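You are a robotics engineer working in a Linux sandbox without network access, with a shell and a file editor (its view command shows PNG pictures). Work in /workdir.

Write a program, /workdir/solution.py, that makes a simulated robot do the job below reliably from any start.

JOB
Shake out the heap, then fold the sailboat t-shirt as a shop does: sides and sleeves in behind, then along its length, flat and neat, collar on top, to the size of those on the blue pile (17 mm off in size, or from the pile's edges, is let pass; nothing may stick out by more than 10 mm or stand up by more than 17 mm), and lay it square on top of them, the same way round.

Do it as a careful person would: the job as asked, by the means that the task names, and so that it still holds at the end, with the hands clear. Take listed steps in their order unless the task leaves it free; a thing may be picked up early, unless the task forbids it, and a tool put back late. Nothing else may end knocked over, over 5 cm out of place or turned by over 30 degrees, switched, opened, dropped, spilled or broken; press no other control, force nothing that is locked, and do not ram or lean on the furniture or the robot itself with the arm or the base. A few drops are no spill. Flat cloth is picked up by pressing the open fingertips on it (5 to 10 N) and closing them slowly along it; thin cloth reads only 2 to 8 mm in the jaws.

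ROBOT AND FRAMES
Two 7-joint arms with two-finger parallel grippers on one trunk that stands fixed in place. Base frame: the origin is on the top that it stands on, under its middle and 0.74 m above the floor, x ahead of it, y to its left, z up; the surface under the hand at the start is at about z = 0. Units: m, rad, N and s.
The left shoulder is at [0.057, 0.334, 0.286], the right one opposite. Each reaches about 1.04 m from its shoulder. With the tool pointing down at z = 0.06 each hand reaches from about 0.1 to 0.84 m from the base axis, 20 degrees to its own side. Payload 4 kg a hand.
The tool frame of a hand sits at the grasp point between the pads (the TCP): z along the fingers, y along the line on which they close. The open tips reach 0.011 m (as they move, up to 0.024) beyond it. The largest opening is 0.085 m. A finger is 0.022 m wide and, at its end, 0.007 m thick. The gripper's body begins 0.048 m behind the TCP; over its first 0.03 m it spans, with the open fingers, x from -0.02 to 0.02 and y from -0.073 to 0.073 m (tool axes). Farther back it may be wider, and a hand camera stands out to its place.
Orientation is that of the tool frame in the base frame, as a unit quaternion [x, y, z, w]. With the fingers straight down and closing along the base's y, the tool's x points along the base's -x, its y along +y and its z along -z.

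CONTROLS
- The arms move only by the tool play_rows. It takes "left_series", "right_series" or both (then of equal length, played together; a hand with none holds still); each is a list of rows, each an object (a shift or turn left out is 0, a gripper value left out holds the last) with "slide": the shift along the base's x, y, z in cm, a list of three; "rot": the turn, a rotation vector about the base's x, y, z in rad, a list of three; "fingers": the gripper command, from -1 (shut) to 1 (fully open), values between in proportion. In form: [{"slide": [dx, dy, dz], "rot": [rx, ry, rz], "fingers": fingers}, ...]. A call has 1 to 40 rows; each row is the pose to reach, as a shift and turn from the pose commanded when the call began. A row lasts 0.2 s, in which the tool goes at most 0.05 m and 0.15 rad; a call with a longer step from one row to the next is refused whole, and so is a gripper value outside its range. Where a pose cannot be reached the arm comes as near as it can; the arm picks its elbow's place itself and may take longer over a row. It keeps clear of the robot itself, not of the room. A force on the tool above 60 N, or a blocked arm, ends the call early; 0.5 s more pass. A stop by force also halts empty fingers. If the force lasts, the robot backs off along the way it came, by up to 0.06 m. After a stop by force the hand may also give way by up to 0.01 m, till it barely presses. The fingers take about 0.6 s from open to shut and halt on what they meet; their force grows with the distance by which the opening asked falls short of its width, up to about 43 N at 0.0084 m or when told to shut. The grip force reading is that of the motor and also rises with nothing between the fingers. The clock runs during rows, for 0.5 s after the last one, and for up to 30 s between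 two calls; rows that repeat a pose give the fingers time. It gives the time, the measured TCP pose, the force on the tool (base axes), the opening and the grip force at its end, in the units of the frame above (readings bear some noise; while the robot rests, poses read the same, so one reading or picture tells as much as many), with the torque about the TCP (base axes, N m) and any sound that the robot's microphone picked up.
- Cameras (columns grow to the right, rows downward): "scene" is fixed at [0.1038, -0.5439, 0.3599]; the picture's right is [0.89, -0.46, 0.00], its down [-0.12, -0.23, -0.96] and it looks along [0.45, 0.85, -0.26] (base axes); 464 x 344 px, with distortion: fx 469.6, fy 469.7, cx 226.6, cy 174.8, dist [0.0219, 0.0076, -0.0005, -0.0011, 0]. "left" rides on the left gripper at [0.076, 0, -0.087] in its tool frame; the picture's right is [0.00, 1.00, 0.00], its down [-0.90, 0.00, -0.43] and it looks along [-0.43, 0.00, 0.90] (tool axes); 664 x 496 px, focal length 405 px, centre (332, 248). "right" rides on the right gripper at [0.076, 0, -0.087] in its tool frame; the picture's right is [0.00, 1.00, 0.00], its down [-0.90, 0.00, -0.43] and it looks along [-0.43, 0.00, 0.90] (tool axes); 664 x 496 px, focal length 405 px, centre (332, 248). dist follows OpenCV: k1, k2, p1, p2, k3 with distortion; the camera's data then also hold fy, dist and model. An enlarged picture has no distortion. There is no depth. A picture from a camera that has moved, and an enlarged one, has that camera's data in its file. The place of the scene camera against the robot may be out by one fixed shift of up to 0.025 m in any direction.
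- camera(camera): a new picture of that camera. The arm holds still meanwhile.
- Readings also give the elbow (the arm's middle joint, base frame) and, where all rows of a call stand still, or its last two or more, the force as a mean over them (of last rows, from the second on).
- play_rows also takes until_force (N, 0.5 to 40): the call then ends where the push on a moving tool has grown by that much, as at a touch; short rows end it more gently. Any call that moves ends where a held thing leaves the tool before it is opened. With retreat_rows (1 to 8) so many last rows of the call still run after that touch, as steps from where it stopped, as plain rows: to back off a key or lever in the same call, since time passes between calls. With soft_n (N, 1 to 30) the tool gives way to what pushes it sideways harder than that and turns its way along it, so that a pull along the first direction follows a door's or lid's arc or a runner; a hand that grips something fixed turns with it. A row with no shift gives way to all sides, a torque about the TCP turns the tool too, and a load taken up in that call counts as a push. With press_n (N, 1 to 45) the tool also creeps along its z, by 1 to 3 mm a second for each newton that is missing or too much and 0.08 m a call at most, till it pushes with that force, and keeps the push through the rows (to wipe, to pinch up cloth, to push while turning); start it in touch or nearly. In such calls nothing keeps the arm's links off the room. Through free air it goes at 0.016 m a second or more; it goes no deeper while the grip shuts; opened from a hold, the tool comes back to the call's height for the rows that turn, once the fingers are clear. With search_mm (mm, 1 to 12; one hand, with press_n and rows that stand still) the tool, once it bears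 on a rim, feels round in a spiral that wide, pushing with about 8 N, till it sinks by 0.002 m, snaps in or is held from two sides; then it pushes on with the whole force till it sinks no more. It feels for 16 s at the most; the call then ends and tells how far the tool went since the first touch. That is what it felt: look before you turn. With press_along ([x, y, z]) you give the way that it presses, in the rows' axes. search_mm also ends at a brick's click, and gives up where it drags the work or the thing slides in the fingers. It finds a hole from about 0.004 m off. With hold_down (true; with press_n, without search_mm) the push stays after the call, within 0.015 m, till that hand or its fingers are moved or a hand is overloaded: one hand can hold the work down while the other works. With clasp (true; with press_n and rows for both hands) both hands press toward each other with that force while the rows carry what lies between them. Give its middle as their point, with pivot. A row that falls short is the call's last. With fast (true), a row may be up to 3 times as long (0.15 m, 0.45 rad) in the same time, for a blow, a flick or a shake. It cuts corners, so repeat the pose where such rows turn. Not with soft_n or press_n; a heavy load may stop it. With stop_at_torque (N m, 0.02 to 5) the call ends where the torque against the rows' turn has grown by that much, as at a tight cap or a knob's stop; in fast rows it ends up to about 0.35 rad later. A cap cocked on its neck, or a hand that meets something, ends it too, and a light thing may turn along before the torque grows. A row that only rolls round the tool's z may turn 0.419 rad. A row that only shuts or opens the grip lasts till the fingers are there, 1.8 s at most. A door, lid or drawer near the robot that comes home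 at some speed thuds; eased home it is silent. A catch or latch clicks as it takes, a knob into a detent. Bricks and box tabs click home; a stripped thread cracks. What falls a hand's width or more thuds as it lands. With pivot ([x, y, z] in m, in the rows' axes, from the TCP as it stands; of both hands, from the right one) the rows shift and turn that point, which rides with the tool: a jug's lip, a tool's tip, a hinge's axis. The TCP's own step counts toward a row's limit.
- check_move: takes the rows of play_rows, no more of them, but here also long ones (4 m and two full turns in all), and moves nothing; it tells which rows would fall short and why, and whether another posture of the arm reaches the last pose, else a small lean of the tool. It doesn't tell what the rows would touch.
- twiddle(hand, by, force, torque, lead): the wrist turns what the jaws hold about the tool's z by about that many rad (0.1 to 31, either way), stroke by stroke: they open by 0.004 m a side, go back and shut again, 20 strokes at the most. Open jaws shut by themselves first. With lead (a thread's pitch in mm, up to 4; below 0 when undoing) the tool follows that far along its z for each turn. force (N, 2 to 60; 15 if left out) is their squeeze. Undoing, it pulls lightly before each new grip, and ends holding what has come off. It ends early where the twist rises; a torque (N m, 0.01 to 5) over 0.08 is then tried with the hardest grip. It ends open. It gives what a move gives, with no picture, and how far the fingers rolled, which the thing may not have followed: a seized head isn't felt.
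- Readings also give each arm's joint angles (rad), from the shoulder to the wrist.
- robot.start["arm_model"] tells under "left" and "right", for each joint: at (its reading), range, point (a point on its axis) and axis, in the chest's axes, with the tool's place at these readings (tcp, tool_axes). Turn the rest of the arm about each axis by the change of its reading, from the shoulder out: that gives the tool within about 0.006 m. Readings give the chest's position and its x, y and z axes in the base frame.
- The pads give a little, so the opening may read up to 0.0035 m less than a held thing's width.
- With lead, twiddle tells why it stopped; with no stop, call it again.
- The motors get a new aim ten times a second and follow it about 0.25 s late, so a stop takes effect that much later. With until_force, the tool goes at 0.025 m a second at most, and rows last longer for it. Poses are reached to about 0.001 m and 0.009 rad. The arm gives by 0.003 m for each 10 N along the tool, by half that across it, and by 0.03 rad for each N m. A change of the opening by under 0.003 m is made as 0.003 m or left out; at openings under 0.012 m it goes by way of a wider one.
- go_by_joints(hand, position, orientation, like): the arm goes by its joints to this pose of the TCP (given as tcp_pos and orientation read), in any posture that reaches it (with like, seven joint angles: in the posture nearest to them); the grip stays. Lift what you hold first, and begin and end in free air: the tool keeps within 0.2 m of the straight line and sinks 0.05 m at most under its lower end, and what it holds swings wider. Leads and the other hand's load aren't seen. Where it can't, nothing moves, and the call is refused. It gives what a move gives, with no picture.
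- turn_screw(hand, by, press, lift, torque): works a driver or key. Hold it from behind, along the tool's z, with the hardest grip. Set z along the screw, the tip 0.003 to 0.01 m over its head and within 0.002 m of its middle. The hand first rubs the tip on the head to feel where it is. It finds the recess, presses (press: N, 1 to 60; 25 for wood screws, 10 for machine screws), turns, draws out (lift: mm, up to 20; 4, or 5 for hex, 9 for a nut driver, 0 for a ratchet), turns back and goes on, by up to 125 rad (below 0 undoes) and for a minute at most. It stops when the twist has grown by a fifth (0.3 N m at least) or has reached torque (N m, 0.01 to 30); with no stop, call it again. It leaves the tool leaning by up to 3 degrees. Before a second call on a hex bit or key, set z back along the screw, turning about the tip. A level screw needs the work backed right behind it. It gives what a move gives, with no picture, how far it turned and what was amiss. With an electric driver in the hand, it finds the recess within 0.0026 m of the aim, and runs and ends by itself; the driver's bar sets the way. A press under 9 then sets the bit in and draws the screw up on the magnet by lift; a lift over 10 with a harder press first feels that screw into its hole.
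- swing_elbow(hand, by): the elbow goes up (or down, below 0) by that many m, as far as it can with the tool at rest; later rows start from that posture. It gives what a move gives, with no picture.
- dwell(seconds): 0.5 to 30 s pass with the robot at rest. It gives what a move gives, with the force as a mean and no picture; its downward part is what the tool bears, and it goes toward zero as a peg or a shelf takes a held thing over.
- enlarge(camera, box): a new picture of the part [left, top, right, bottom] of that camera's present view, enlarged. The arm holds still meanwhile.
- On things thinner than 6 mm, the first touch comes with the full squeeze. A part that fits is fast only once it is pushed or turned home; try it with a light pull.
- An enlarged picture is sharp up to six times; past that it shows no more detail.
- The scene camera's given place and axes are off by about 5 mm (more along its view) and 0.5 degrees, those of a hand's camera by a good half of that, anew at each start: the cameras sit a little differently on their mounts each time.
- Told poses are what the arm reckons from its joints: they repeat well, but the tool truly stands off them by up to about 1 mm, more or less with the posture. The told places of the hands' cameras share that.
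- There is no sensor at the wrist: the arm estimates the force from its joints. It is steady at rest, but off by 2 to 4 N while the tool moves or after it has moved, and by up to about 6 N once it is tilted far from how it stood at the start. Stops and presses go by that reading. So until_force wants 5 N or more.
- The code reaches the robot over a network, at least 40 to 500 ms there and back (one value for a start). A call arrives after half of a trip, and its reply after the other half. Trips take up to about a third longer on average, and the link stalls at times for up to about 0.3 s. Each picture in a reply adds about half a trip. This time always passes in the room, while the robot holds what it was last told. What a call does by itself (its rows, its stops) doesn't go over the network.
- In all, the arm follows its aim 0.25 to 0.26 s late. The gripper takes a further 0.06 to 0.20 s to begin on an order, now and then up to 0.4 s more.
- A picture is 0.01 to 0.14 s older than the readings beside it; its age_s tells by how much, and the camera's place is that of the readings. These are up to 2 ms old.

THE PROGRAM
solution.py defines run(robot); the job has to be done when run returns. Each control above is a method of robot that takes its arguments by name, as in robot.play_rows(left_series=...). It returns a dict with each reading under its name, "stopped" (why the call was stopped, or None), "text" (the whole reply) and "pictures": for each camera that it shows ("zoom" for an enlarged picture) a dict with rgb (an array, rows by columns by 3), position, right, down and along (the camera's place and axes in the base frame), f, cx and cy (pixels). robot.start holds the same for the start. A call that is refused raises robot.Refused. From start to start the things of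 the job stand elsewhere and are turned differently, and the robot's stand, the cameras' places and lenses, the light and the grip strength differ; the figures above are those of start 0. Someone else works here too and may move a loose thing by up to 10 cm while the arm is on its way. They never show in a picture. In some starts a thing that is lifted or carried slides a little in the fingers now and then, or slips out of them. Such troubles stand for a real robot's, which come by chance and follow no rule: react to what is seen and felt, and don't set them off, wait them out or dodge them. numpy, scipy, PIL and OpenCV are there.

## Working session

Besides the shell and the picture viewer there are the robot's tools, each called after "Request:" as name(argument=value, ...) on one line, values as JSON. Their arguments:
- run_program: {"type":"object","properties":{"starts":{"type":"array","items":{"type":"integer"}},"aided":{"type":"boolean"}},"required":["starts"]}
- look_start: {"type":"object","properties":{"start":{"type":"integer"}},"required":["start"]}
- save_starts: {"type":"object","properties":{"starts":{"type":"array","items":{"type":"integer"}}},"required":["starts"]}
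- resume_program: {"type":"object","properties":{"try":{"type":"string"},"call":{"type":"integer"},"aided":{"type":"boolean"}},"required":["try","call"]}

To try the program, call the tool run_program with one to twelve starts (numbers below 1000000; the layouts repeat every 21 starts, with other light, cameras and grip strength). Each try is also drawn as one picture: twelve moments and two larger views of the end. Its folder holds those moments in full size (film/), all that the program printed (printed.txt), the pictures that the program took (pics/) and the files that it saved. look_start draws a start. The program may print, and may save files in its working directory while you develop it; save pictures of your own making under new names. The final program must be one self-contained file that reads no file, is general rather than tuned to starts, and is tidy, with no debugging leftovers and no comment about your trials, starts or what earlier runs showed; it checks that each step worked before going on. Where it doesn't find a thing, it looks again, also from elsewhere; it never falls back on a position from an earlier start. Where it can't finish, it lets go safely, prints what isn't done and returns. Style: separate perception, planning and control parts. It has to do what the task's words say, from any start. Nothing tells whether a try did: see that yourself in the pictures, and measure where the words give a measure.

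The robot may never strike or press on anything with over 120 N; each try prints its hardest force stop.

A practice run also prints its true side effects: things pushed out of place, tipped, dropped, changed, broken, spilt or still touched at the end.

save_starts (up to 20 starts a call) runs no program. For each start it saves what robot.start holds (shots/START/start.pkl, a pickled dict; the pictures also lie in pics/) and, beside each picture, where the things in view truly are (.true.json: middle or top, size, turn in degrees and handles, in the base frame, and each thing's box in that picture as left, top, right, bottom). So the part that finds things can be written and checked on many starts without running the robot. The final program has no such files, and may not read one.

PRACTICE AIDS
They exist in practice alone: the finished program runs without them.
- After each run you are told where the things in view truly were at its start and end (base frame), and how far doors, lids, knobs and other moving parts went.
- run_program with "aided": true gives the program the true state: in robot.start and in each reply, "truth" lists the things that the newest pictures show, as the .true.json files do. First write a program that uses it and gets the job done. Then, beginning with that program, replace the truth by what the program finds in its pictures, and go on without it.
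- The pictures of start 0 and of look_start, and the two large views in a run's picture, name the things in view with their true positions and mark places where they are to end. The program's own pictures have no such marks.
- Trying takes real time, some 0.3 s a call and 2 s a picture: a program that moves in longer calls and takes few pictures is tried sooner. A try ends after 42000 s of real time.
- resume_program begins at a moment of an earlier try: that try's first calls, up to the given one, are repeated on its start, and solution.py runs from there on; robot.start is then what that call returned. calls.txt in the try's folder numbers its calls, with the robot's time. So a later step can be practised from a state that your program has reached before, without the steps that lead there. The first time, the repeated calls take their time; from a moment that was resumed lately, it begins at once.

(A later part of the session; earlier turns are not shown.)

```bash
cd /workdir/dev; cat runview.py; for s in 474 495 463; do echo "== $s"; tail -n 14 ../runs/024_start$s/log.txt | cut -c1-260; done; ls ../runs/024_start480/pics | tail -20
```

```text
import re,sys,glob,os,numpy as np,cv2
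from sol import *
from stereo import warp,truepile,heights,show
from top import loadpic
def nums(t): return [float(x) for x in re.findall(r'-?\d+\.?\d*(?:e[-+]?\d+)?',t)]
class Run:
    def __init__(s,name):
        s.name=name; s.dir=f'/workdir/runs/{name}'; s.L=open(s.dir+'/log.txt').read().split('\n'); s.start=int(name.split('start')[-1])
        s.zoom={}; fs=sorted(glob.glob(s.dir+'/pics/*zoom.png'),key=lambda f:int(os.path.basename(f).split('_')[0])); ns=[int(l.split()[0][1:]) for l in s.L if l.startswith('#') and ' enlarge ' in l]
        s.zoom=dict(zip(ns,fs)); s.ev=[]; n=0
        for l in s.L:
            if l.startswith('#'): n=int(l.split()[0][1:])
            elif l and l.split()[0].isupper(): s.ev.append((l.split()[0],n,l))
        g=lambda k:[e for e in s.ev if e[0]==k]; s.g=g
        if g('SITE'): v=nums(g('SITE')[0][2]); s.site=Box(v[:2],v[2],0.32,0.44)
        if g('BODY'): b=nums(g('BODY')[0][2]); s.body=Box(s.site.at(b[0],b[1]),s.site.angle+b[2],b[3],b[4])
        s.pile=truepile(s.start)
    def last(s,n,k=1): return [s.zoom[m] for m in sorted(s.zoom) if m<=n][-k:]
    def at(s,key,i=0,k=1): e=s.g(key); return s.last(e[i][1],k) if e else None
def pic(f,box,hx,hy,res=0.001,z=0.006):
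    W,H=int(2*hx/res),int(2*hy/res)
    if f is None: return np.zeros((H,W,3),'u1')
    p=loadpic(f); im=warp(p,p['rgb'],box,hx,hy,res,z)[:,:,::-1].astype('f4'); return np.clip(im*125/np.median(im[im.sum(2)>0]),0,255).astype('u1').copy()
def mark(im,hx,hy,res,x,y0,y1,col=(255,255,255)):
    P=lambda a,b:(int(round((a+hx)/res)),int(round((hy-b)/res))); cv2.rectangle(im,P(-x,y1),P(x,y0),col,1); return im
def label(im,t): cv2.putText(im,str(t),(3,14),0,0.5,(0,255,255),1); return im
def grid(ims,n):
    ims=ims+[np.zeros_like(ims[0])]*(-len(ims)%n); return np.vstack([np.hstack(ims[i:i+n]) for i in range(0,len(ims),n)])
def view_of(r,f):
    if not hasattr(r,'wood'):
        fs=sorted(glob.glob(r.dir+'/pics/*.png'),key=lambda f:int(os.path.basename(f).split('_')[0])); fs=[f for f in fs if int(os.path.basename(f).split('_')[0])>0]
        r.wood={h:View(loadpic([f for f in fs if h in os.path.basename(f)][0])).wood_colour() for h in HANDS}
        r.hand=dict(zip(r.zoom.values(),[re.search("'camera': '(\\w+)",l).group(1) for l in r.L if l.startswith('#') and ' enlarge ' in l]))
    return View(loadpic(f)).balance(r.wood[r.hand[f]])
def pile_at(r,n):
    p=nums([x for x in r.g('PILE') if x[1]<=n][-1][2]); return Box(p[1:3],*p[3:7])
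def cloth_at(r,n,z):
    import tables
    return Cloth(view_of(r,r.last(n)[0]),tables.load(r.start%21),pile_at(r,n),z)
if __name__=='__main__':
    b,what=sys.argv[1:3]; R=[Run(f'{b}_start{s}') for s in sys.argv[3:]]; ims=[]
    for r in R:
        if what=='flat' and r.g('BODY'): ims.append(label(pic(r.at('BODY')[0],r.body,0.26,0.25,0.0015),r.start))
        if what=='strip' and r.g('STRIP'): ims.append(label(mark(pic(r.at('STRIP')[0],r.body,0.14,0.25,0.001,0.01),0.14,0.25,0.001,0.0945,-0.22,0.22),r.start))
        if what=='packet' and r.g('PACKET'): ims.append(label(mark(pic(r.at('PACKET')[0],Box(r.body.at(0,0.107),r.body.angle,0,0),0.14,0.15,0.0008,0.014),0.14,0.15,0.0008,0.0945,-0.1145,0.1145),r.start))
        if what in('final','first') and r.g('STACK'): ims.append(label(mark(pic(r.at('STACK',-1 if what=='final' else 0,2)[0],r.pile,0.14,0.16,0.0008,0.056),0.14,0.16,0.0008,0.0945,-0.1145,0.1145),r.start))
    cv2.imwrite('/workdir/view/a.png',grid(ims,{'strip':6}.get(what,5 if len(ims) in(5,9,10) else 4)))
== 474
#157 swing_elbow n=0 {'hand': 'left', 'by': 0.06388687427728322} real=3 t=277.9 l:[0.358, 0.054, 0.089] w=0.0285 g=0.0 F=[0.7, 0.2, 0.4] q=[1.7, 0.7, 1.0, 2.2, -0.7, 0.3, 2.0] e=[0.03, 0.07, 0.61] !! left hand out of reach, approached as far as the arm can: ro
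#158 swing_elbow n=0 {'hand': 'right', 'by': 0.02391268984425225} real=2 t=278.9 r:[0.491, 0.076, 0.095] w=0.0280 g=0.1 F=[1.6, -1.6, 0.5] q=[1.0, 1.1, 0.4, 0.7, -0.0, 1.6, -1.6] e=[0.27, -0.01, 0.46] !! right hand out of reach, approached as far as the arm ca
#159 check_move n=20 {} real=1 t=None !! left hand would fall short: row 1 (row 1: the arm would meet the other arm; short by 0.011 m and 0.0 rad; another posture of the arm reaches the last pose)
#160 check_move n=18 {} real=2 t=None !! left hand would fall short: row 1 (row 1: the arm would meet the other arm; short by 0.011 m and 0.0 rad; another posture of the arm reaches the last pose)
#161 swing_elbow n=0 {'hand': 'left', 'by': 0.06388687427728322} real=3 t=280.3 l:[0.358, 0.054, 0.089] w=0.0285 g=0.1 F=[0.7, 0.1, 0.3] q=[1.7, 0.7, 1.0, 2.2, -0.7, 0.3, 2.0] e=[0.03, 0.07, 0.61] !! left hand out of reach, approached as far as the arm can: ro
#162 swing_elbow n=0 {'hand': 'right', 'by': 0.02391268984425225} real=3 t=281.3 r:[0.491, 0.076, 0.095] w=0.0280 g=0.1 F=[1.4, -1.6, 0.4] q=[1.0, 1.1, 0.4, 0.7, -0.0, 1.6, -1.6] e=[0.27, -0.01, 0.46] !! right hand out of reach, approached as far as the arm ca
#163 check_move n=18 {} real=2 t=None !! left hand would fall short: row 1 (row 1: the arm would meet the other arm; short by 0.011 m and 0.0 rad; another posture of the arm reaches the last pose)
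PACKET [ 0. -0.] 7.993605777301127e-15 0.17669283328835228 0.44634182162686076
#164 check_move n=3 {} real=1 t=None !! left hand would fall short: row 1, 2, 3 (row 1: the arm would meet the other arm; short by 0.031 m and 0.0 rad; no clear posture reaches the last pose from here; it does with the tool turned by [-0.157, -0.192, -0.07] ra
#165 swing_elbow n=0 {'hand': 'left', 'by': 0.06388687427728322} real=2 t=282.5 l:[0.358, 0.054, 0.089] w=0.0285 g=0.2 F=[0.5, 0.2, 0.5] q=[1.7, 0.7, 1.0, 2.2, -0.7, 0.3, 2.0] e=[0.03, 0.07, 0.61] !! left hand out of reach, approached as far as the arm can: ro
#166 swing_elbow n=0 {'hand': 'right', 'by': 0.02391268984425225} real=3 t=283.4 r:[0.491, 0.076, 0.095] w=0.0280 g=0.0 F=[1.4, -1.6, 0.5] q=[1.0, 1.1, 0.4, 0.7, -0.0, 1.6, -1.6] e=[0.27, -0.01, 0.46] !! right hand out of reach, approached as far as the arm ca
#167 check_move n=3 {} real=1 t=None !! left hand would fall short: row 1, 2, 3 (row 1: the arm would meet the other arm; short by 0.031 m and 0.0 rad; no clear posture reaches the last pose from here; it does with the tool turned by [-0.157, -0.192, -0.07] ra
Not done: no free way for the arms was found.
done 17:13:20
== 495
#141 swing_elbow n=0 {'hand': 'left', 'by': 0.11666970750977722} real=3 t=245.9 l:[0.369, -0.306, 0.076] w=0.0400 g=0.0 F=[1.7, -2.0, 1.7] q=[1.6, 1.4, 1.4, 0.8, -1.0, 1.4, -0.8] e=[0.05, -0.08, 0.37] !! left hand out of reach, approached as far as the arm can
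#142 swing_elbow n=0 {'hand': 'right', 'by': 0.02309873536292693} real=3 t=246.9 r:[0.519, -0.31, 0.078] w=0.0400 g=0.1 F=[-1.2, 2.3, 0.2] q=[0.2, 0.7, 0.3, 1.7, -0.3, 0.8, 0.4] e=[0.32, -0.3, 0.61] !! right hand out of reach, approached as far as the arm can:
#143 check_move n=9 {} real=1 t=None !! left hand would fall short: row 1, 2 (row 1: the arm would meet the other arm; short by 0.023 m and 0.0 rad; another posture of the arm reaches the last pose)
#144 check_move n=9 {} real=1 t=None !! left hand would fall short: row 1, 2 (row 1: the arm would meet the other arm; short by 0.023 m and 0.0 rad; another posture of the arm reaches the last pose)
#145 swing_elbow n=0 {'hand': 'left', 'by': 0.11666970750977722} real=3 t=248.2 l:[0.369, -0.306, 0.076] w=0.0400 g=0.1 F=[2.0, -1.9, 1.4] q=[1.6, 1.4, 1.4, 0.8, -1.0, 1.4, -0.8] e=[0.05, -0.08, 0.37] !! left hand out of reach, approached as far as the arm can
#146 swing_elbow n=0 {'hand': 'right', 'by': 0.02309873536292693} real=3 t=249.2 r:[0.519, -0.31, 0.078] w=0.0400 g=0.1 F=[-1.2, 2.3, 0.0] q=[0.2, 0.7, 0.3, 1.7, -0.3, 0.8, 0.4] e=[0.32, -0.3, 0.61] !! right hand out of reach, approached as far as the arm can:
#147 check_move n=9 {} real=1 t=None !! left hand would fall short: row 1, 2 (row 1: the arm would meet the other arm; short by 0.023 m and 0.0 rad; another posture of the arm reaches the last pose)
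PACKET [0. 0.] 8.881784197001252e-16 0.18619089589481147 0.450222189985896
#148 check_move n=4 {} real=1 t=None !! left hand would fall short: row 1, 2, 3, 4 (row 1: the arm would meet the other arm; short by 0.026 m and 0.0 rad; no clear posture reaches the last pose from here; it does with the tool turned by [-0.244, 0.035, -0.087]
#149 swing_elbow n=0 {'hand': 'left', 'by': 0.11666970750977722} real=3 t=250.5 l:[0.369, -0.306, 0.076] w=0.0400 g=0.1 F=[1.7, -2.1, 1.6] q=[1.6, 1.4, 1.4, 0.8, -1.0, 1.4, -0.8] e=[0.05, -0.08, 0.37] !! left hand out of reach, approached as far as the arm can
#150 swing_elbow n=0 {'hand': 'right', 'by': 0.02309873536292693} real=3 t=251.4 r:[0.519, -0.31, 0.078] w=0.0400 g=0.1 F=[-1.3, 2.3, 0.2] q=[0.2, 0.7, 0.3, 1.7, -0.3, 0.8, 0.4] e=[0.32, -0.3, 0.61] !! right hand out of reach, approached as far as the arm can:
#151 check_move n=4 {} real=1 t=None !! left hand would fall short: row 1, 2, 3, 4 (row 1: the arm would meet the other arm; short by 0.026 m and 0.0 rad; no clear posture reaches the last pose from here; it does with the tool turned by [-0.244, 0.035, -0.087]
Not done: no free way for the arms was found.
done 17:04:47
== 463
#126 check_move n=15 {} real=2 t=None !! right hand would fall short: row 1, 2, 3, 4, 5, 6, 7, 8, 9, 10, 11, 12, 13, 14, 15 (row 1: joint 4 at its end (1 is at the shoulder); short by 0.004 m and 0.035 rad; no clear posture reaches the last pose from here; it 
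#127 check_move n=17 {} real=1 t=None !! right hand would fall short: row 1, 2, 3, 4, 5, 6, 7, 8, 9, 10, 11, 12, 13, 14, 15, 16, 17 (row 1: joint 4 at its end (1 is at the shoulder); short by 0.01 m and 0.052 rad; no clear posture reaches the last pose from he
#128 swing_elbow n=0 {'hand': 'right', 'by': 0.023879236194938352} real=2 t=231.3 r:[0.269, -0.32, 0.14] w=0.0365 g=0.1 F=[0.7, -1.5, -1.8] q=[-0.2, 0.2, -0.9, 2.5, 0.8, 0.7, -0.2] e=[0.12, -0.35, 0.7] !! right hand out of reach, approached as far as the arm c
#129 check_move n=17 {} real=1 t=None !! right hand would fall short: row 1, 2, 3, 4, 5, 6, 7, 8, 9, 10, 11, 12, 13, 14, 15, 16, 17 (row 1: joint 4 at its end (1 is at the shoulder); short by 0.01 m and 0.052 rad; no clear posture reaches the last pose from he
#130 check_move n=16 {} real=1 t=None !! right hand would fall short: row 1, 2, 3, 4, 5, 6, 7, 8, 9, 10, 11, 12, 13, 14, 15, 16 (row 1: joint 4 at its end (1 is at the shoulder); short by 0.01 m and 0.052 rad; no clear posture reaches the last pose from here; 
#131 swing_elbow n=0 {'hand': 'right', 'by': 0.023879236194938352} real=2 t=233.1 r:[0.269, -0.32, 0.14] w=0.0365 g=0.0 F=[0.7, -1.5, -1.8] q=[-0.2, 0.2, -0.9, 2.5, 0.8, 0.7, -0.2] e=[0.12, -0.35, 0.7] !! right hand out of reach, approached as far as the arm c
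#132 check_move n=16 {} real=2 t=None !! right hand would fall short: row 1, 2, 3, 4, 5, 6, 7, 8, 9, 10, 11, 12, 13, 14, 15, 16 (row 1: joint 4 at its end (1 is at the shoulder); short by 0.01 m and 0.052 rad; no clear posture reaches the last pose from here; 
#133 check_move n=17 {} real=1 t=None !! right hand would fall short: row 1, 2, 3, 4, 5, 6, 7, 8, 9, 10, 11, 12, 13, 14, 15, 16, 17 (row 1: joint 4 at its end (1 is at the shoulder); short by 0.004 m and 0.035 rad; no clear posture reaches the last pose from h
#134 swing_elbow n=0 {'hand': 'right', 'by': 0.023879236194938352} real=2 t=234.8 r:[0.269, -0.32, 0.14] w=0.0365 g=0.0 F=[0.8, -1.5, -1.7] q=[-0.2, 0.2, -0.9, 2.5, 0.8, 0.7, -0.2] e=[0.12, -0.35, 0.7] !! right hand out of reach, approached as far as the arm c
#135 check_move n=17 {} real=2 t=None !! right hand would fall short: row 1, 2, 3, 4, 5, 6, 7, 8, 9, 10, 11, 12, 13, 14, 15, 16, 17 (row 1: joint 4 at its end (1 is at the shoulder); short by 0.004 m and 0.035 rad; no clear posture reaches the last pose from h
#136 check_move n=2 {} real=1 t=None
#137 play_rows n=2 {} real=4 t=237.0 l:[0.202, -0.025, 0.323] w=0.0355 g=0.1 F=[-0.6, -1.2, -0.3] q=[0.8, 0.1, -0.3, 1.8, -0.1, 1.1, -0.9] e=[0.08, 0.32, 0.71] r:[0.269, -0.32, 0.202] w=0.0365 g=0.2 F=[-0.7, -0.5, -4.3] q=[-0.4, -0.1, -0.8, 2.4, 0.4, 0.8, 0.4]
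Not done: the arms cannot make the move.
done 16:47:23
183_zoom.json
183_zoom.png
188_zoom.json
188_zoom.png
195_left.json
195_left.png
196_right.json
196_right.png
203_zoom.json
203_zoom.png
206_zoom.json
206_zoom.png
210_zoom.json
210_zoom.png
218_zoom.json
218_zoom.png
224_zoom.json
224_zoom.png
225_scene.json
225_scene.png
```

```bash
cd /workdir; cat src/e_control.py; diff src_v8/d_plan.py src/d_plan.py | head -150
```

```text
# ----------------------------------------------------------------------------
# Control
# ----------------------------------------------------------------------------

PRESS, DRAW, PAT = 8.5, 7.0, 10.0
NEARLY_SHUT, FULL_JAWS = 0.018, 0.016
ELBOW_DRIFT, ELBOW_ROOM = 0.015, 0.08


def tip_drop(opening):
    """How much higher the fingertips stand at this opening than when shut."""
    return 0.057 * (1 - np.sqrt(1 - ((opening / 2 - 0.005) / 0.057) ** 2))


def touching(grip, shift, opening):
    """The pose in which the open fingertips touch the cloth for a grip."""
    return raised(grip + opening * shift, 0.009 * np.linalg.norm(grip[4:]) - tip_drop(opening))


def first(flags):
    """The number of flags before the first that is set."""
    return int(np.argmax(np.r_[flags, True]))


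class Arms:
    """Moves the two hands and takes their pictures."""

    def __init__(self, robot, space):
        self.robot, self.space = robot, space
        self.wood = {}
        self.pose = {}
        self.read(robot.start)

    def read(self, reply):
        self.reply = reply
        for hand in HANDS:
            tcp = np.array(reply[f"{hand}_tcp_pos"], float)
            axes = Rotation.from_quat(reply[f"{hand}_orientation"]).as_matrix()
            self.pose[hand] = pose_of(tcp, axes, 0.0)
            roll = reply[f"{hand}_joint angles"][6] * (-1 if hand == "left" else 1)
            self.pose[hand][3] += 2 * np.pi * np.round((roll - Postures(hand, self.pose[hand]).roll[0]) / (2 * np.pi))

    def jaws(self, hand):
        return self.reply[f"{hand}_gripper_width"]

    def series(self, rows, openings=()):
        """Rows of poses as the robot takes them; openings has a width (or None) for each row."""
        series = {}
        for hand, path in rows.items():
            (tcp,), (axes,) = tool_frames(self.pose[hand])
            tcps, frames = tool_frames(path)
            turns = Rotation.from_matrix(frames @ axes.T).as_rotvec()
            for before, turn in zip(turns, turns[1:]):
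                if np.linalg.norm(turn - before) > np.pi:
                    turn -= 2 * np.pi * unit(turn)
            series[f"{hand}_series"] = [{"slide": (100 * (p - tcp)).tolist(), "rot": r.tolist()}
                                        for p, r in zip(tcps, turns)]
            for row, width in zip(series[f"{hand}_series"], openings):
                if width is not None:
                    row["fingers"] = float(np.clip(2 * width / FULL_OPENING - 1, -1, 1))
        return series

    def play(self, rows, openings=(), **options):
        self.read(self.robot.play_rows(**self.series(rows, openings), **options))

    def out_of_reach(self, rows):
        """For each row, whether the robot as it stands would fall short of it."""
        lists = re.findall(r"fall short: row ([\d, ]+)", self.robot.check_move(**self.series(rows))["text"])
        numbers = [int(number) for number in re.findall(r"\d+", " ".join(lists))]
        return np.isin(np.arange(len(next(iter(rows.values())))) + 1, numbers)

    def shortfalls(self, move):
        """The same for a whole move."""
        for step in (0.06, 0.1, 0.2):
            rows, places = in_steps({hand: np.vstack([self.pose[hand], path]) for hand, path in move.items()}, step, 4 * step)
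            if len(places) <= 40:
                break
        return self.out_of_reach({hand: path[:40] for hand, path in rows.items()})

    def near_a_wall(self, rows):
        """For each row, whether an elbow, which the robot lets drift sideways, could by then have come near a wall."""
        near = []
        for hand, path in rows.items():
            arm = Postures(hand, np.vstack([self.pose[hand], path]))
            sideways = left_of(along(arm.azimuth)).T
            offset = (self.reply[f"{hand}_elbow"] - arm.elbow[0])[:2] @ sideways[0]
            drift = np.minimum(ELBOW_DRIFT * np.arange(len(sideways)), 0.2)[:, None]
            near += [self.space.from_walls(arm.elbow[:, :2] + (offset + sign * drift) * sideways) < ELBOW_ROOM for sign in (1, -1)]
        return np.any(near, axis=0)[1:]

    def raise_elbows(self, tolerance):
        """Swings each elbow up that has sunk away from where the planning takes it to be."""
        for hand in HANDS:
            offset = Postures(hand, self.pose[hand]).elbow[0] - self.reply[f"{hand}_elbow"]
            if np.linalg.norm(offset) > tolerance:
                try:
                    self.read(self.robot.swing_elbow(hand=hand, by=float(max(offset[2], 0.0) + 0.02)))
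                except self.robot.Refused:
                    pass

    def follow(self, move, step=0.04, openings=None, regardless=False):
        """Goes along a move from the present poses; openings has a width (or None) for each of its poses.

        Rows that stay out of reach with the elbows raised end the move, unless it is to go on regardless:
        then it is taken up again where a call has ended early.
        """
        rows, places = in_steps({hand: np.vstack([self.pose[hand], path]) for hand, path in move.items()}, step, 0.14)
        widths = [None if openings is None else openings[int(np.ceil(place - 1e-9)) - 1] for place in places]
        done, halted_at = 0, None

        def part(count):
            return {hand: path[done:done + count] for hand, path in rows.items()}

        while done < len(places):
            if self.near_a_wall(part(4)).any():
                self.raise_elbows(0.03)
            wound = np.max([np.abs(path[:, 3] - path[0, 3]) for path in part(40).values()], axis=0) > 2.5
            count = min(max(first(wound | self.near_a_wall(part(40))), 2), len(places) - done)
            free = count if halted_at == done and regardless else first(self.out_of_reach(part(count)))
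            if free < count:
                if free <= 1 and halted_at == done:
                    raise Blocked("the arms cannot go on")
                count = max(free - 1, 0)
                halted_at = done + count
            if count:
                self.play(part(count), widths[done:done + count])
                reached = done + self.rows_reached(part(count), 0.05 if regardless else 0.02)
                if reached < done + count:
                    if not regardless:
                        raise Blocked("a move fell short")
                    self.raise_elbows(0.02)
                    return self.follow({hand: path[reached:] for hand, path in rows.items()}, step, widths[reached:], True)
            done += count
            if halted_at == done:
                self.raise_elbows(0.02)

    def rows_reached(self, rows, tolerance):
        """How many of the rows just played the hands have got through."""
        stopped = self.reply["stopped"]
        if stopped:
            raise (Slipped if "left the tool" in stopped else Blocked)(f"a move ended early ({stopped})")
        misses = np.max([np.linalg.norm(path[:, :3] - self.pose[hand][:3], axis=1) for hand, path in rows.items()], axis=0)
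        if misses.min() > tolerance:
            raise Blocked("a move fell short")
        return len(misses) if misses[-1] < misses.min() + 0.01 else int(misses.argmin()) + 1

    def travel(self, goal, opening, lowest):
        """Brings both empty hands to poses, crossing no lower than lowest."""
        for attempt, margin in enumerate((0.02, 0.03, 0.01, 0.015)):
            self.unwind()
            with contextlib.suppress(Blocked):
                self.cross(goal, opening, lowest, margin, attempt)
                if not self.wound_up():
                    return self.raise_elbows(0.05)
        raise Blocked("no free way for the arms was found")

    def cross(self, goal, opening, lowest, margin=0.015, seed=0):
        """One try at travel."""
        ends = np.array([[poses[hand] for hand in HANDS] for poses in (self.pose, goal)])
        clear = ends.copy()
        clear[..., 2] = np.maximum(clear[..., 2], lowest)
        route = self.space.way(*clear, margin, seed)
        if route is None:
            raise Blocked("no free way for the arms was found")
        route = np.array([ends[0], *route, ends[1]])
        moving = np.abs(np.diff(route, axis=0)).max((1, 2)) > 0.003
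        moving[-1] |= not moving.any()
        self.follow({hand: route[1:][moving, k] for k, hand in enumerate(HANDS)}, 0.045, [opening] * moving.sum())

    def make_ready(self, move, opening, lowest):
        """Brings the hands to the start of a move, and one that has no part in it out of the way."""
        goal = {hand: path[0] for hand, path in move.items()}
        for idle in set(HANDS) - set(move):
            here = [self.pose[idle]] if self.pose[idle][2] > 0.15 else []
            goal[idle] = self.space.aside(OTHER[idle], move[OTHER[idle]], *here)[0]
        self.travel(goal, opening, lowest)

    def wound_up(self):
        """The hands whose upper arm leans back or is turned far round, which brings the shoulder to its limits."""
        joints = {hand: self.reply[f"{hand}_joint angles"] for hand in HANDS}
        return [hand for hand in HANDS if joints[hand][1] < -0.15 or abs(joints[hand][2]) > 1.7]

    def unwind(self):
        """Takes such arms by their joints to the usual posture."""
        for hand in self.wound_up():
            with contextlib.suppress(Blocked):
                self.cross({hand: np.r_[self.pose[hand][:2], max(self.pose[hand][2], 0.22), self.pose[hand][3:]],
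                            OTHER[hand]: self.space.parks(OTHER[hand])[0]}, FULL_OPENING, 0.14)
            arm = Postures(hand, pose([0.42, 0.55 * SHOULDER[hand][1]], 0.3, 0.0))
            self.read(self.robot.go_by_joints(hand=hand, position=arm.tcp[0].tolist(), like=arm.joints(),
                                              orientation=Rotation.from_matrix(arm.axes[0]).as_quat().tolist()))

    def settle(self):
        self.read(self.robot.dwell(seconds=0.5))

    def picture(self, hand, points=None):
        """A View from a hand's camera; with points, enlarged to the part that holds them."""
        if points is None:
            return View(self.robot.camera(camera=hand)["pictures"][hand])
        camera = self.robot.start["pictures"][hand]
        (tcp,), (axes,) = tool_frames(self.pose[hand])
        rays = (points - tcp - axes @ CAMERA_PLACE) @ axes @ CAMERA_AXES.T
        pixels = camera["f"] * rays[:, :2] / rays[:, 2:] + [camera["cx"], camera["cy"]]
        size = np.array(camera["rgb"].shape[1::-1])
        half = size / 2 * min(1.0, np.max((np.ptp(pixels, axis=0) + 16) / size))
        middle = np.clip((pixels.min(0) + pixels.max(0)) / 2, half, size - half)
        box = [int(round(v)) for v in (*(middle - half), *(middle + half))]
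        return View(self.robot.enlarge(camera=hand, box=box)["pictures"]["zoom"])

    def look(self, points, height=0.5, pair=False, lowest=0.08):
        """Views of the points from above: one, or two from places apart."""
        goal, hands = self.space.viewpoints(points, self.pose, height, pair)
        self.travel(goal, FULL_OPENING, lowest)
        self.settle()
        return [self.picture(hand, points).balance(self.wood[hand]) for hand in hands]

    def look_twice(self, points, height, lowest):
        """Two views of the points by one camera, a step apart, to tell heights from."""
        goal, (hand,) = self.space.viewpoints(points, self.pose, height, False)
        self.travel(goal, FULL_OPENING, lowest)
        self.settle()
        earlier = self.picture(hand, points)
        self.travel({**goal, hand: self.space.step_aside(goal, hand)}, FULL_OPENING, lowest)
        self.settle()
        return [view.balance(self.wood[hand]) for view in (earlier, self.picture(hand, points))]

    def touch(self, grips, opening):
        """Sets the open fingertips on the cloth.

        A grip is the pose in which to shut, and the hand's shift from it for each metre that the jaws are open.
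        """
        poses = {hand: touching(*grip, opening) for hand, grip in grips.items()}
        self.follow({hand: np.array([raised(p, 0.015), p]) for hand, p in poses.items()}, 0.045, regardless=True)

    def draw(self, move, pace):
        """Presses the fingertips on the cloth and draws it over the table, as far as the move goes."""
        ends = {hand: np.r_[path[-1, :2], self.pose[hand][2], path[-1, 3:]] for hand, path in move.items()}
        rows, _ = in_steps({hand: np.array([self.pose[hand]] * 5 + [end] * 2) for hand, end in ends.items()}, pace, 0.1)
        self.play(rows, press_n=DRAW, press_along=[0, 0, -1])
        self.follow({hand: raised(self.pose[hand][None], 0.04) for hand in move}, regardless=True)

    def pinch(self, grips, opening, thickness):
        """Presses the fingertips on the cloth and closes them slowly along it; tells whether all hold enough."""
        widths = np.r_[[opening] * 4, np.linspace(opening, NEARLY_SHUT, int((opening - NEARLY_SHUT) / 0.009) + 2)]
        self.play({hand: self.pose[hand] + np.outer(widths - opening, shift) for hand, (_, shift) in grips.items()},
                  widths, press_n=PRESS, press_along=[0, 0, -1])
        # Shut under the press, the fingers would stall on the table before they grip hard.
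        self.play({hand: np.tile(raised(self.pose[hand] - NEARLY_SHUT * shift * [1, 1, 0.5, 0, 0, 0], 0.002), (2, 1))
                   for hand, (_, shift) in grips.items()}, [0.0])
        return all(thickness < self.jaws(hand) < FULL_JAWS for hand in grips)

    def carry(self, move, pace, shake=None):
        """Takes the pinched cloth along a move, shaking it at that knot; tells whether it got to the end.

        Cloth that slips from one hand is taken back by the other or, once past the middle, on to the end.
        """
        def go(knots):
            self.follow({hand: path[knots] for hand, path in move.items()}, pace, regardless=True)

        count = len(next(iter(move.values())))
        try:
            if shake:
                go(slice(1, shake + 1))
                self.shake(left_of(unit(self.pose["left"][:2] - self.pose["right"][:2])))
            go(slice((shake or 0) + 1, None))
            return True
        except Slipped:
            here = int(np.argmin(sum(np.linalg.norm(path[:, :3] - self.pose[hand][:3], axis=1) for hand, path in move.items())))
            onward = here >= count // 2
            with contextlib.suppress(Slipped):
                go(slice(min(here + 1, count - 1), None) if onward else slice(max(here - 1, 0), None, -1))
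            return onward

    def shake(self, direction):
        swing = np.outer([1, 1, -1, -1, 1, 1, -1, -1, 0, 0], np.r_[0.04 * direction, 0, 0, 0, 0])
        rows = {hand: self.pose[hand] + swing for hand in HANDS}
        self.play(rows, fast=True)
        self.rows_reached(rows, 0.05)

    def pat(self, move):
        """Presses with the fingertips at the end of a move, and goes back to its start."""
        self.follow({hand: path[1:] for hand, path in move.items()})
        self.play({hand: np.tile(self.pose[hand], (3, 1)) for hand in move}, press_n=PAT, press_along=[0, 0, -1])
        self.follow({hand: path[:1] for hand, path in move.items()})

    def release(self, hands, opening=0.03):
        """Opens the fingers, the lower one staying where it is, and draws the hands back along their fingers."""
        rows = {}
        for hand in hands:
            here = self.pose[hand]
            axes = tool_frames(here)[1][0]
            upper = axes[:, 1] * np.clip(axes[2, 1] / 0.3, -1, 1) * (opening - self.jaws(hand)) / 2
            shifts = [upper / 2, upper, upper - 0.012 * axes[:, 2], upper - 0.03 * axes[:, 2] + 0.004 * UP,
                      upper - 0.03 * axes[:, 2] + 0.025 * UP]
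            rows[hand] = here + np.pad(shifts, ((0, 0), (0, 3)))
        self.play(rows, [opening])

    def let_go(self):
        """Sets down whatever the hands hold, and lifts them clear."""
        def to_heights(hands, lowest, highest):
            rises = {hand: np.clip(self.pose[hand][2], lowest, highest) - self.pose[hand][2] for hand in hands}
            if any(rises.values()):
                with contextlib.suppress(Failure, self.robot.Refused):
                    self.follow({hand: raised(self.pose[hand][None], rise) for hand, rise in rises.items()})

        holding = [hand for hand in HANDS if self.jaws(hand) < FULL_JAWS]
        to_heights(holding, -np.inf, 0.09)
        if holding:
            self.play({hand: np.tile(self.pose[hand], (2, 1)) for hand in holding}, [0.04])
        to_heights(HANDS, 0.18, np.inf)
22,23c22,24
< FALLS_SHORT = 0.072  # what the bend and the pinch take off a flap that is folded over
< SHOULDER_INSET = 0.031
---
> HEM_X, HEM_INSET = 0.064, 0.028
> HEM_SHORT = 0.044  # from the collar's tips to where the fingertips leave the hem
> LENGTH_GRIPS = [(0.35, 0.0), (0.6, 1.0), (0.1, 2.0), (0.85, 6.0)]  # skew and drawback
28c29
< PACKET_HANG, PACKET_RELEASE = 0.14, 0.018  # the hands' height over the table on the way, and over the pile at the end
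---
> PACKET_HANG, BRINK_HEIGHT, PACKET_RELEASE = 0.21, 0.1, 0.018  # over the pile: on the way, at its collar end, and at last
92c93
<         yield from (option[1:] for option in options if option[0] < options[0][0] + 20 and not space.meets_wall(option[2]))
---
>         yield from (option[1:] for option in options if option[0] < options[0][0] + 20 and not space.is_risky(option[2]))
203,219c204,218
< def shoulders(cloth, strip):
<     """The corners at the collar end when both sides are folded in, and how far that end has been pushed together."""
<     corners = [corner_of(cloth, 1.7 * side * strip.right + strip.up, 0.0) for side in (1, -1)]
<     return corners, strip.length / 2 - strip.local(cloth.outline)[:, 1].max()
< 
< 
< def length_folds(corners, slack, strip, pile, deeper=0.0):
<     """Ways to fold the collar end over the hem, so that it is as long as the pile."""
<     line = strip.length / 2 - pile.length - (FALLS_SHORT + slack) / 2
<     for drawback, skew in ((0.0, 0.6), (2.0, 0.3), (5.0, 0.9), (6.0, 0.0)):
<         holds = [corner - (SHOULDER_INSET + deeper) * rotated(strip.up, -side * max(skew, 0.55))
<                  for corner, side in zip(corners, (1, -1))]
<         grips = [Grip(place, rotated(strip.up, -side * skew), 0.1) for place, side in zip(holds, (1, -1))]
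<         x, y = strip.local(np.array(holds)).T
<         ends = strip.at(x - x.mean() / 2, 2 * line - y)
<         paths = [fold_over(grip, end, 0.014, -strip.up) for grip, end in zip(grips, ends)]
<         yield Step(grips, paths, SHOULDER_INSET + 0.02, 0.03, drawback=drawback)
---
> def hem_holds(cloth, strip, deeper):
>     """Where to take the hem when both sides are folded in."""
>     right, left = (cloth.reaches(strip, side, [0.05 - strip.length / 2])[0] for side in (1, -1))
>     middle = (right - left) / 2
>     hem = np.median([cloth.edge(strip.at(middle + x, 0.0), -strip.up) for x in (-0.065, -0.05, -0.035, 0.035, 0.05, 0.065)])
>     return strip.at(middle + np.array([HEM_X, -HEM_X]), np.full(2, HEM_INSET + deeper - hem))
> 
> 
> def length_folds(holds, strip, deeper=0.0):
>     """Ways to fold the hem up to the shoulders."""
>     for skew, drawback in LENGTH_GRIPS:
>         grips = [Grip(place, rotated(-strip.up, side * skew), 0.1) for place, side in zip(holds, (1, -1))]
>         ends = strip.at(np.array([HEM_X, -HEM_X]), np.full(2, strip.length / 2 - HEM_SHORT - deeper))
>         paths = [fold_over(grip, end, 0.018, strip.up) for grip, end in zip(grips, ends)]
>         yield Step(grips, paths, HEM_INSET + 0.02, 0.03, drawback=drawback)
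227,233c226,227
< def stackings(holds, packet, pile, ground=0.0):
<     """Ways to lift the packet by its fold and draw it onto the pile, on an arc over the pile's collar end."""
<     brink = pile.at(0.0, pile.length / 2)
<     x, y = packet.local(np.array(holds)).T
<     crumpled = min(pile.length - packet.length, 0.02) / 2  # about so much of a difference in length goes as the packet hangs
<     ends = pile.at(x, (y + y.mean() - crumpled) / 2 - PACKET_BEYOND)
<     far = (brink - ends.mean(0)) @ pile.up
---
> def way_down(far):
>     """How the hands lay the hanging packet on the pile: distances past its collar end, and heights over it."""
236,244c230,246
<     radii = (1 - share) * (PACKET_HANG - pile.height) + share * far
<     for (skew, side_lean, lean, drawback), (run_up, haste) in itertools.product(PACKET_GRIPS, ((0.12, 0), (0.05, 2))):
<         grips = [Grip(place, rotated(-packet.up, side * skew), PILE_LEAN if ground else lean * PACKET_LEAN, ground)
<                  for place, side in zip(holds, (1, -1))]
<         tilt = -lean * PACKET_END_LEAN * pile.up
<         stations = [(brink + run_up * pile.up, PACKET_HANG, tilt / 2)]
<         stations += [(brink - radius * np.cos(angle) * pile.up, pile.height + radius * np.sin(angle), tilt * (1 + part) / 2)
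<                      for angle, radius, part in zip(angles, radii, share)]
<         paths = carry_over(grips, stations, PACKET_X, (skew, -skew), (PACKET_HANG + ground) / 2)
---
>     radii = (1 - share) * BRINK_HEIGHT + share * far
>     return np.r_[BRINK_HEIGHT - PACKET_HANG, radii * np.cos(angles)], np.r_[PACKET_HANG, radii * np.sin(angles)]
> 
> 
> def stackings(holds, packet, pile, face_up=False):
>     """Ways to hang the packet from its fold and lay it on the pile, print upwards, from the pile's collar end on."""
>     sides, holds = ((1, -1), holds) if face_up else ((-1, 1), holds[::-1])
>     brink = pile.at(0.0, pile.length / 2)
>     x, y = packet.local(np.array(holds)).T
>     ends = pile.at(sides[0] * x, (y + y.mean()) / 2 - PACKET_BEYOND)
>     distances, heights = way_down((brink - ends.mean(0)) @ pile.up)
>     for skew, side_lean, lean, drawback in PACKET_GRIPS:
>         grips = [Grip(place, rotated(-packet.up, side * skew), PILE_LEAN if packet.height else lean * PACKET_LEAN, packet.height)
>                  for place, side in zip(holds, sides)]
>         tilts = np.outer(np.linspace(0.3, 1, len(heights)), -lean * PACKET_END_LEAN * pile.up)
>         stations = list(zip(brink - np.outer(distances, pile.up), pile.height + heights, tilts))
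>         paths = carry_over(grips, stations, PACKET_X, (skew, -skew), PACKET_HANG)
247c249
<         yield Step(grips, paths, PACKET_INSET + 0.028, 0.03, drawback=drawback + haste, side_lean=side_lean, thickness=0.002)
---
>         yield Step(grips, paths, PACKET_INSET + 0.028, 0.03, drawback=drawback, side_lean=side_lean, thickness=0.002)
301,302c303,304
<     packet = Box(on_shirt(body, 0.0, 0.085), body.angle + np.pi, pile.width, pile.length)
<     return [length_folds([on_shirt(body, side * 0.085, 0.417) for side in (1, -1)], 0.0, body, pile),
---
>     packet = Box(body.at(0.0, (body.length - pile.length) / 2), body.angle, pile.width, pile.length)
>     return [length_folds([on_shirt(body, side * HEM_X, HEM_INSET) for side in (1, -1)], body),
```

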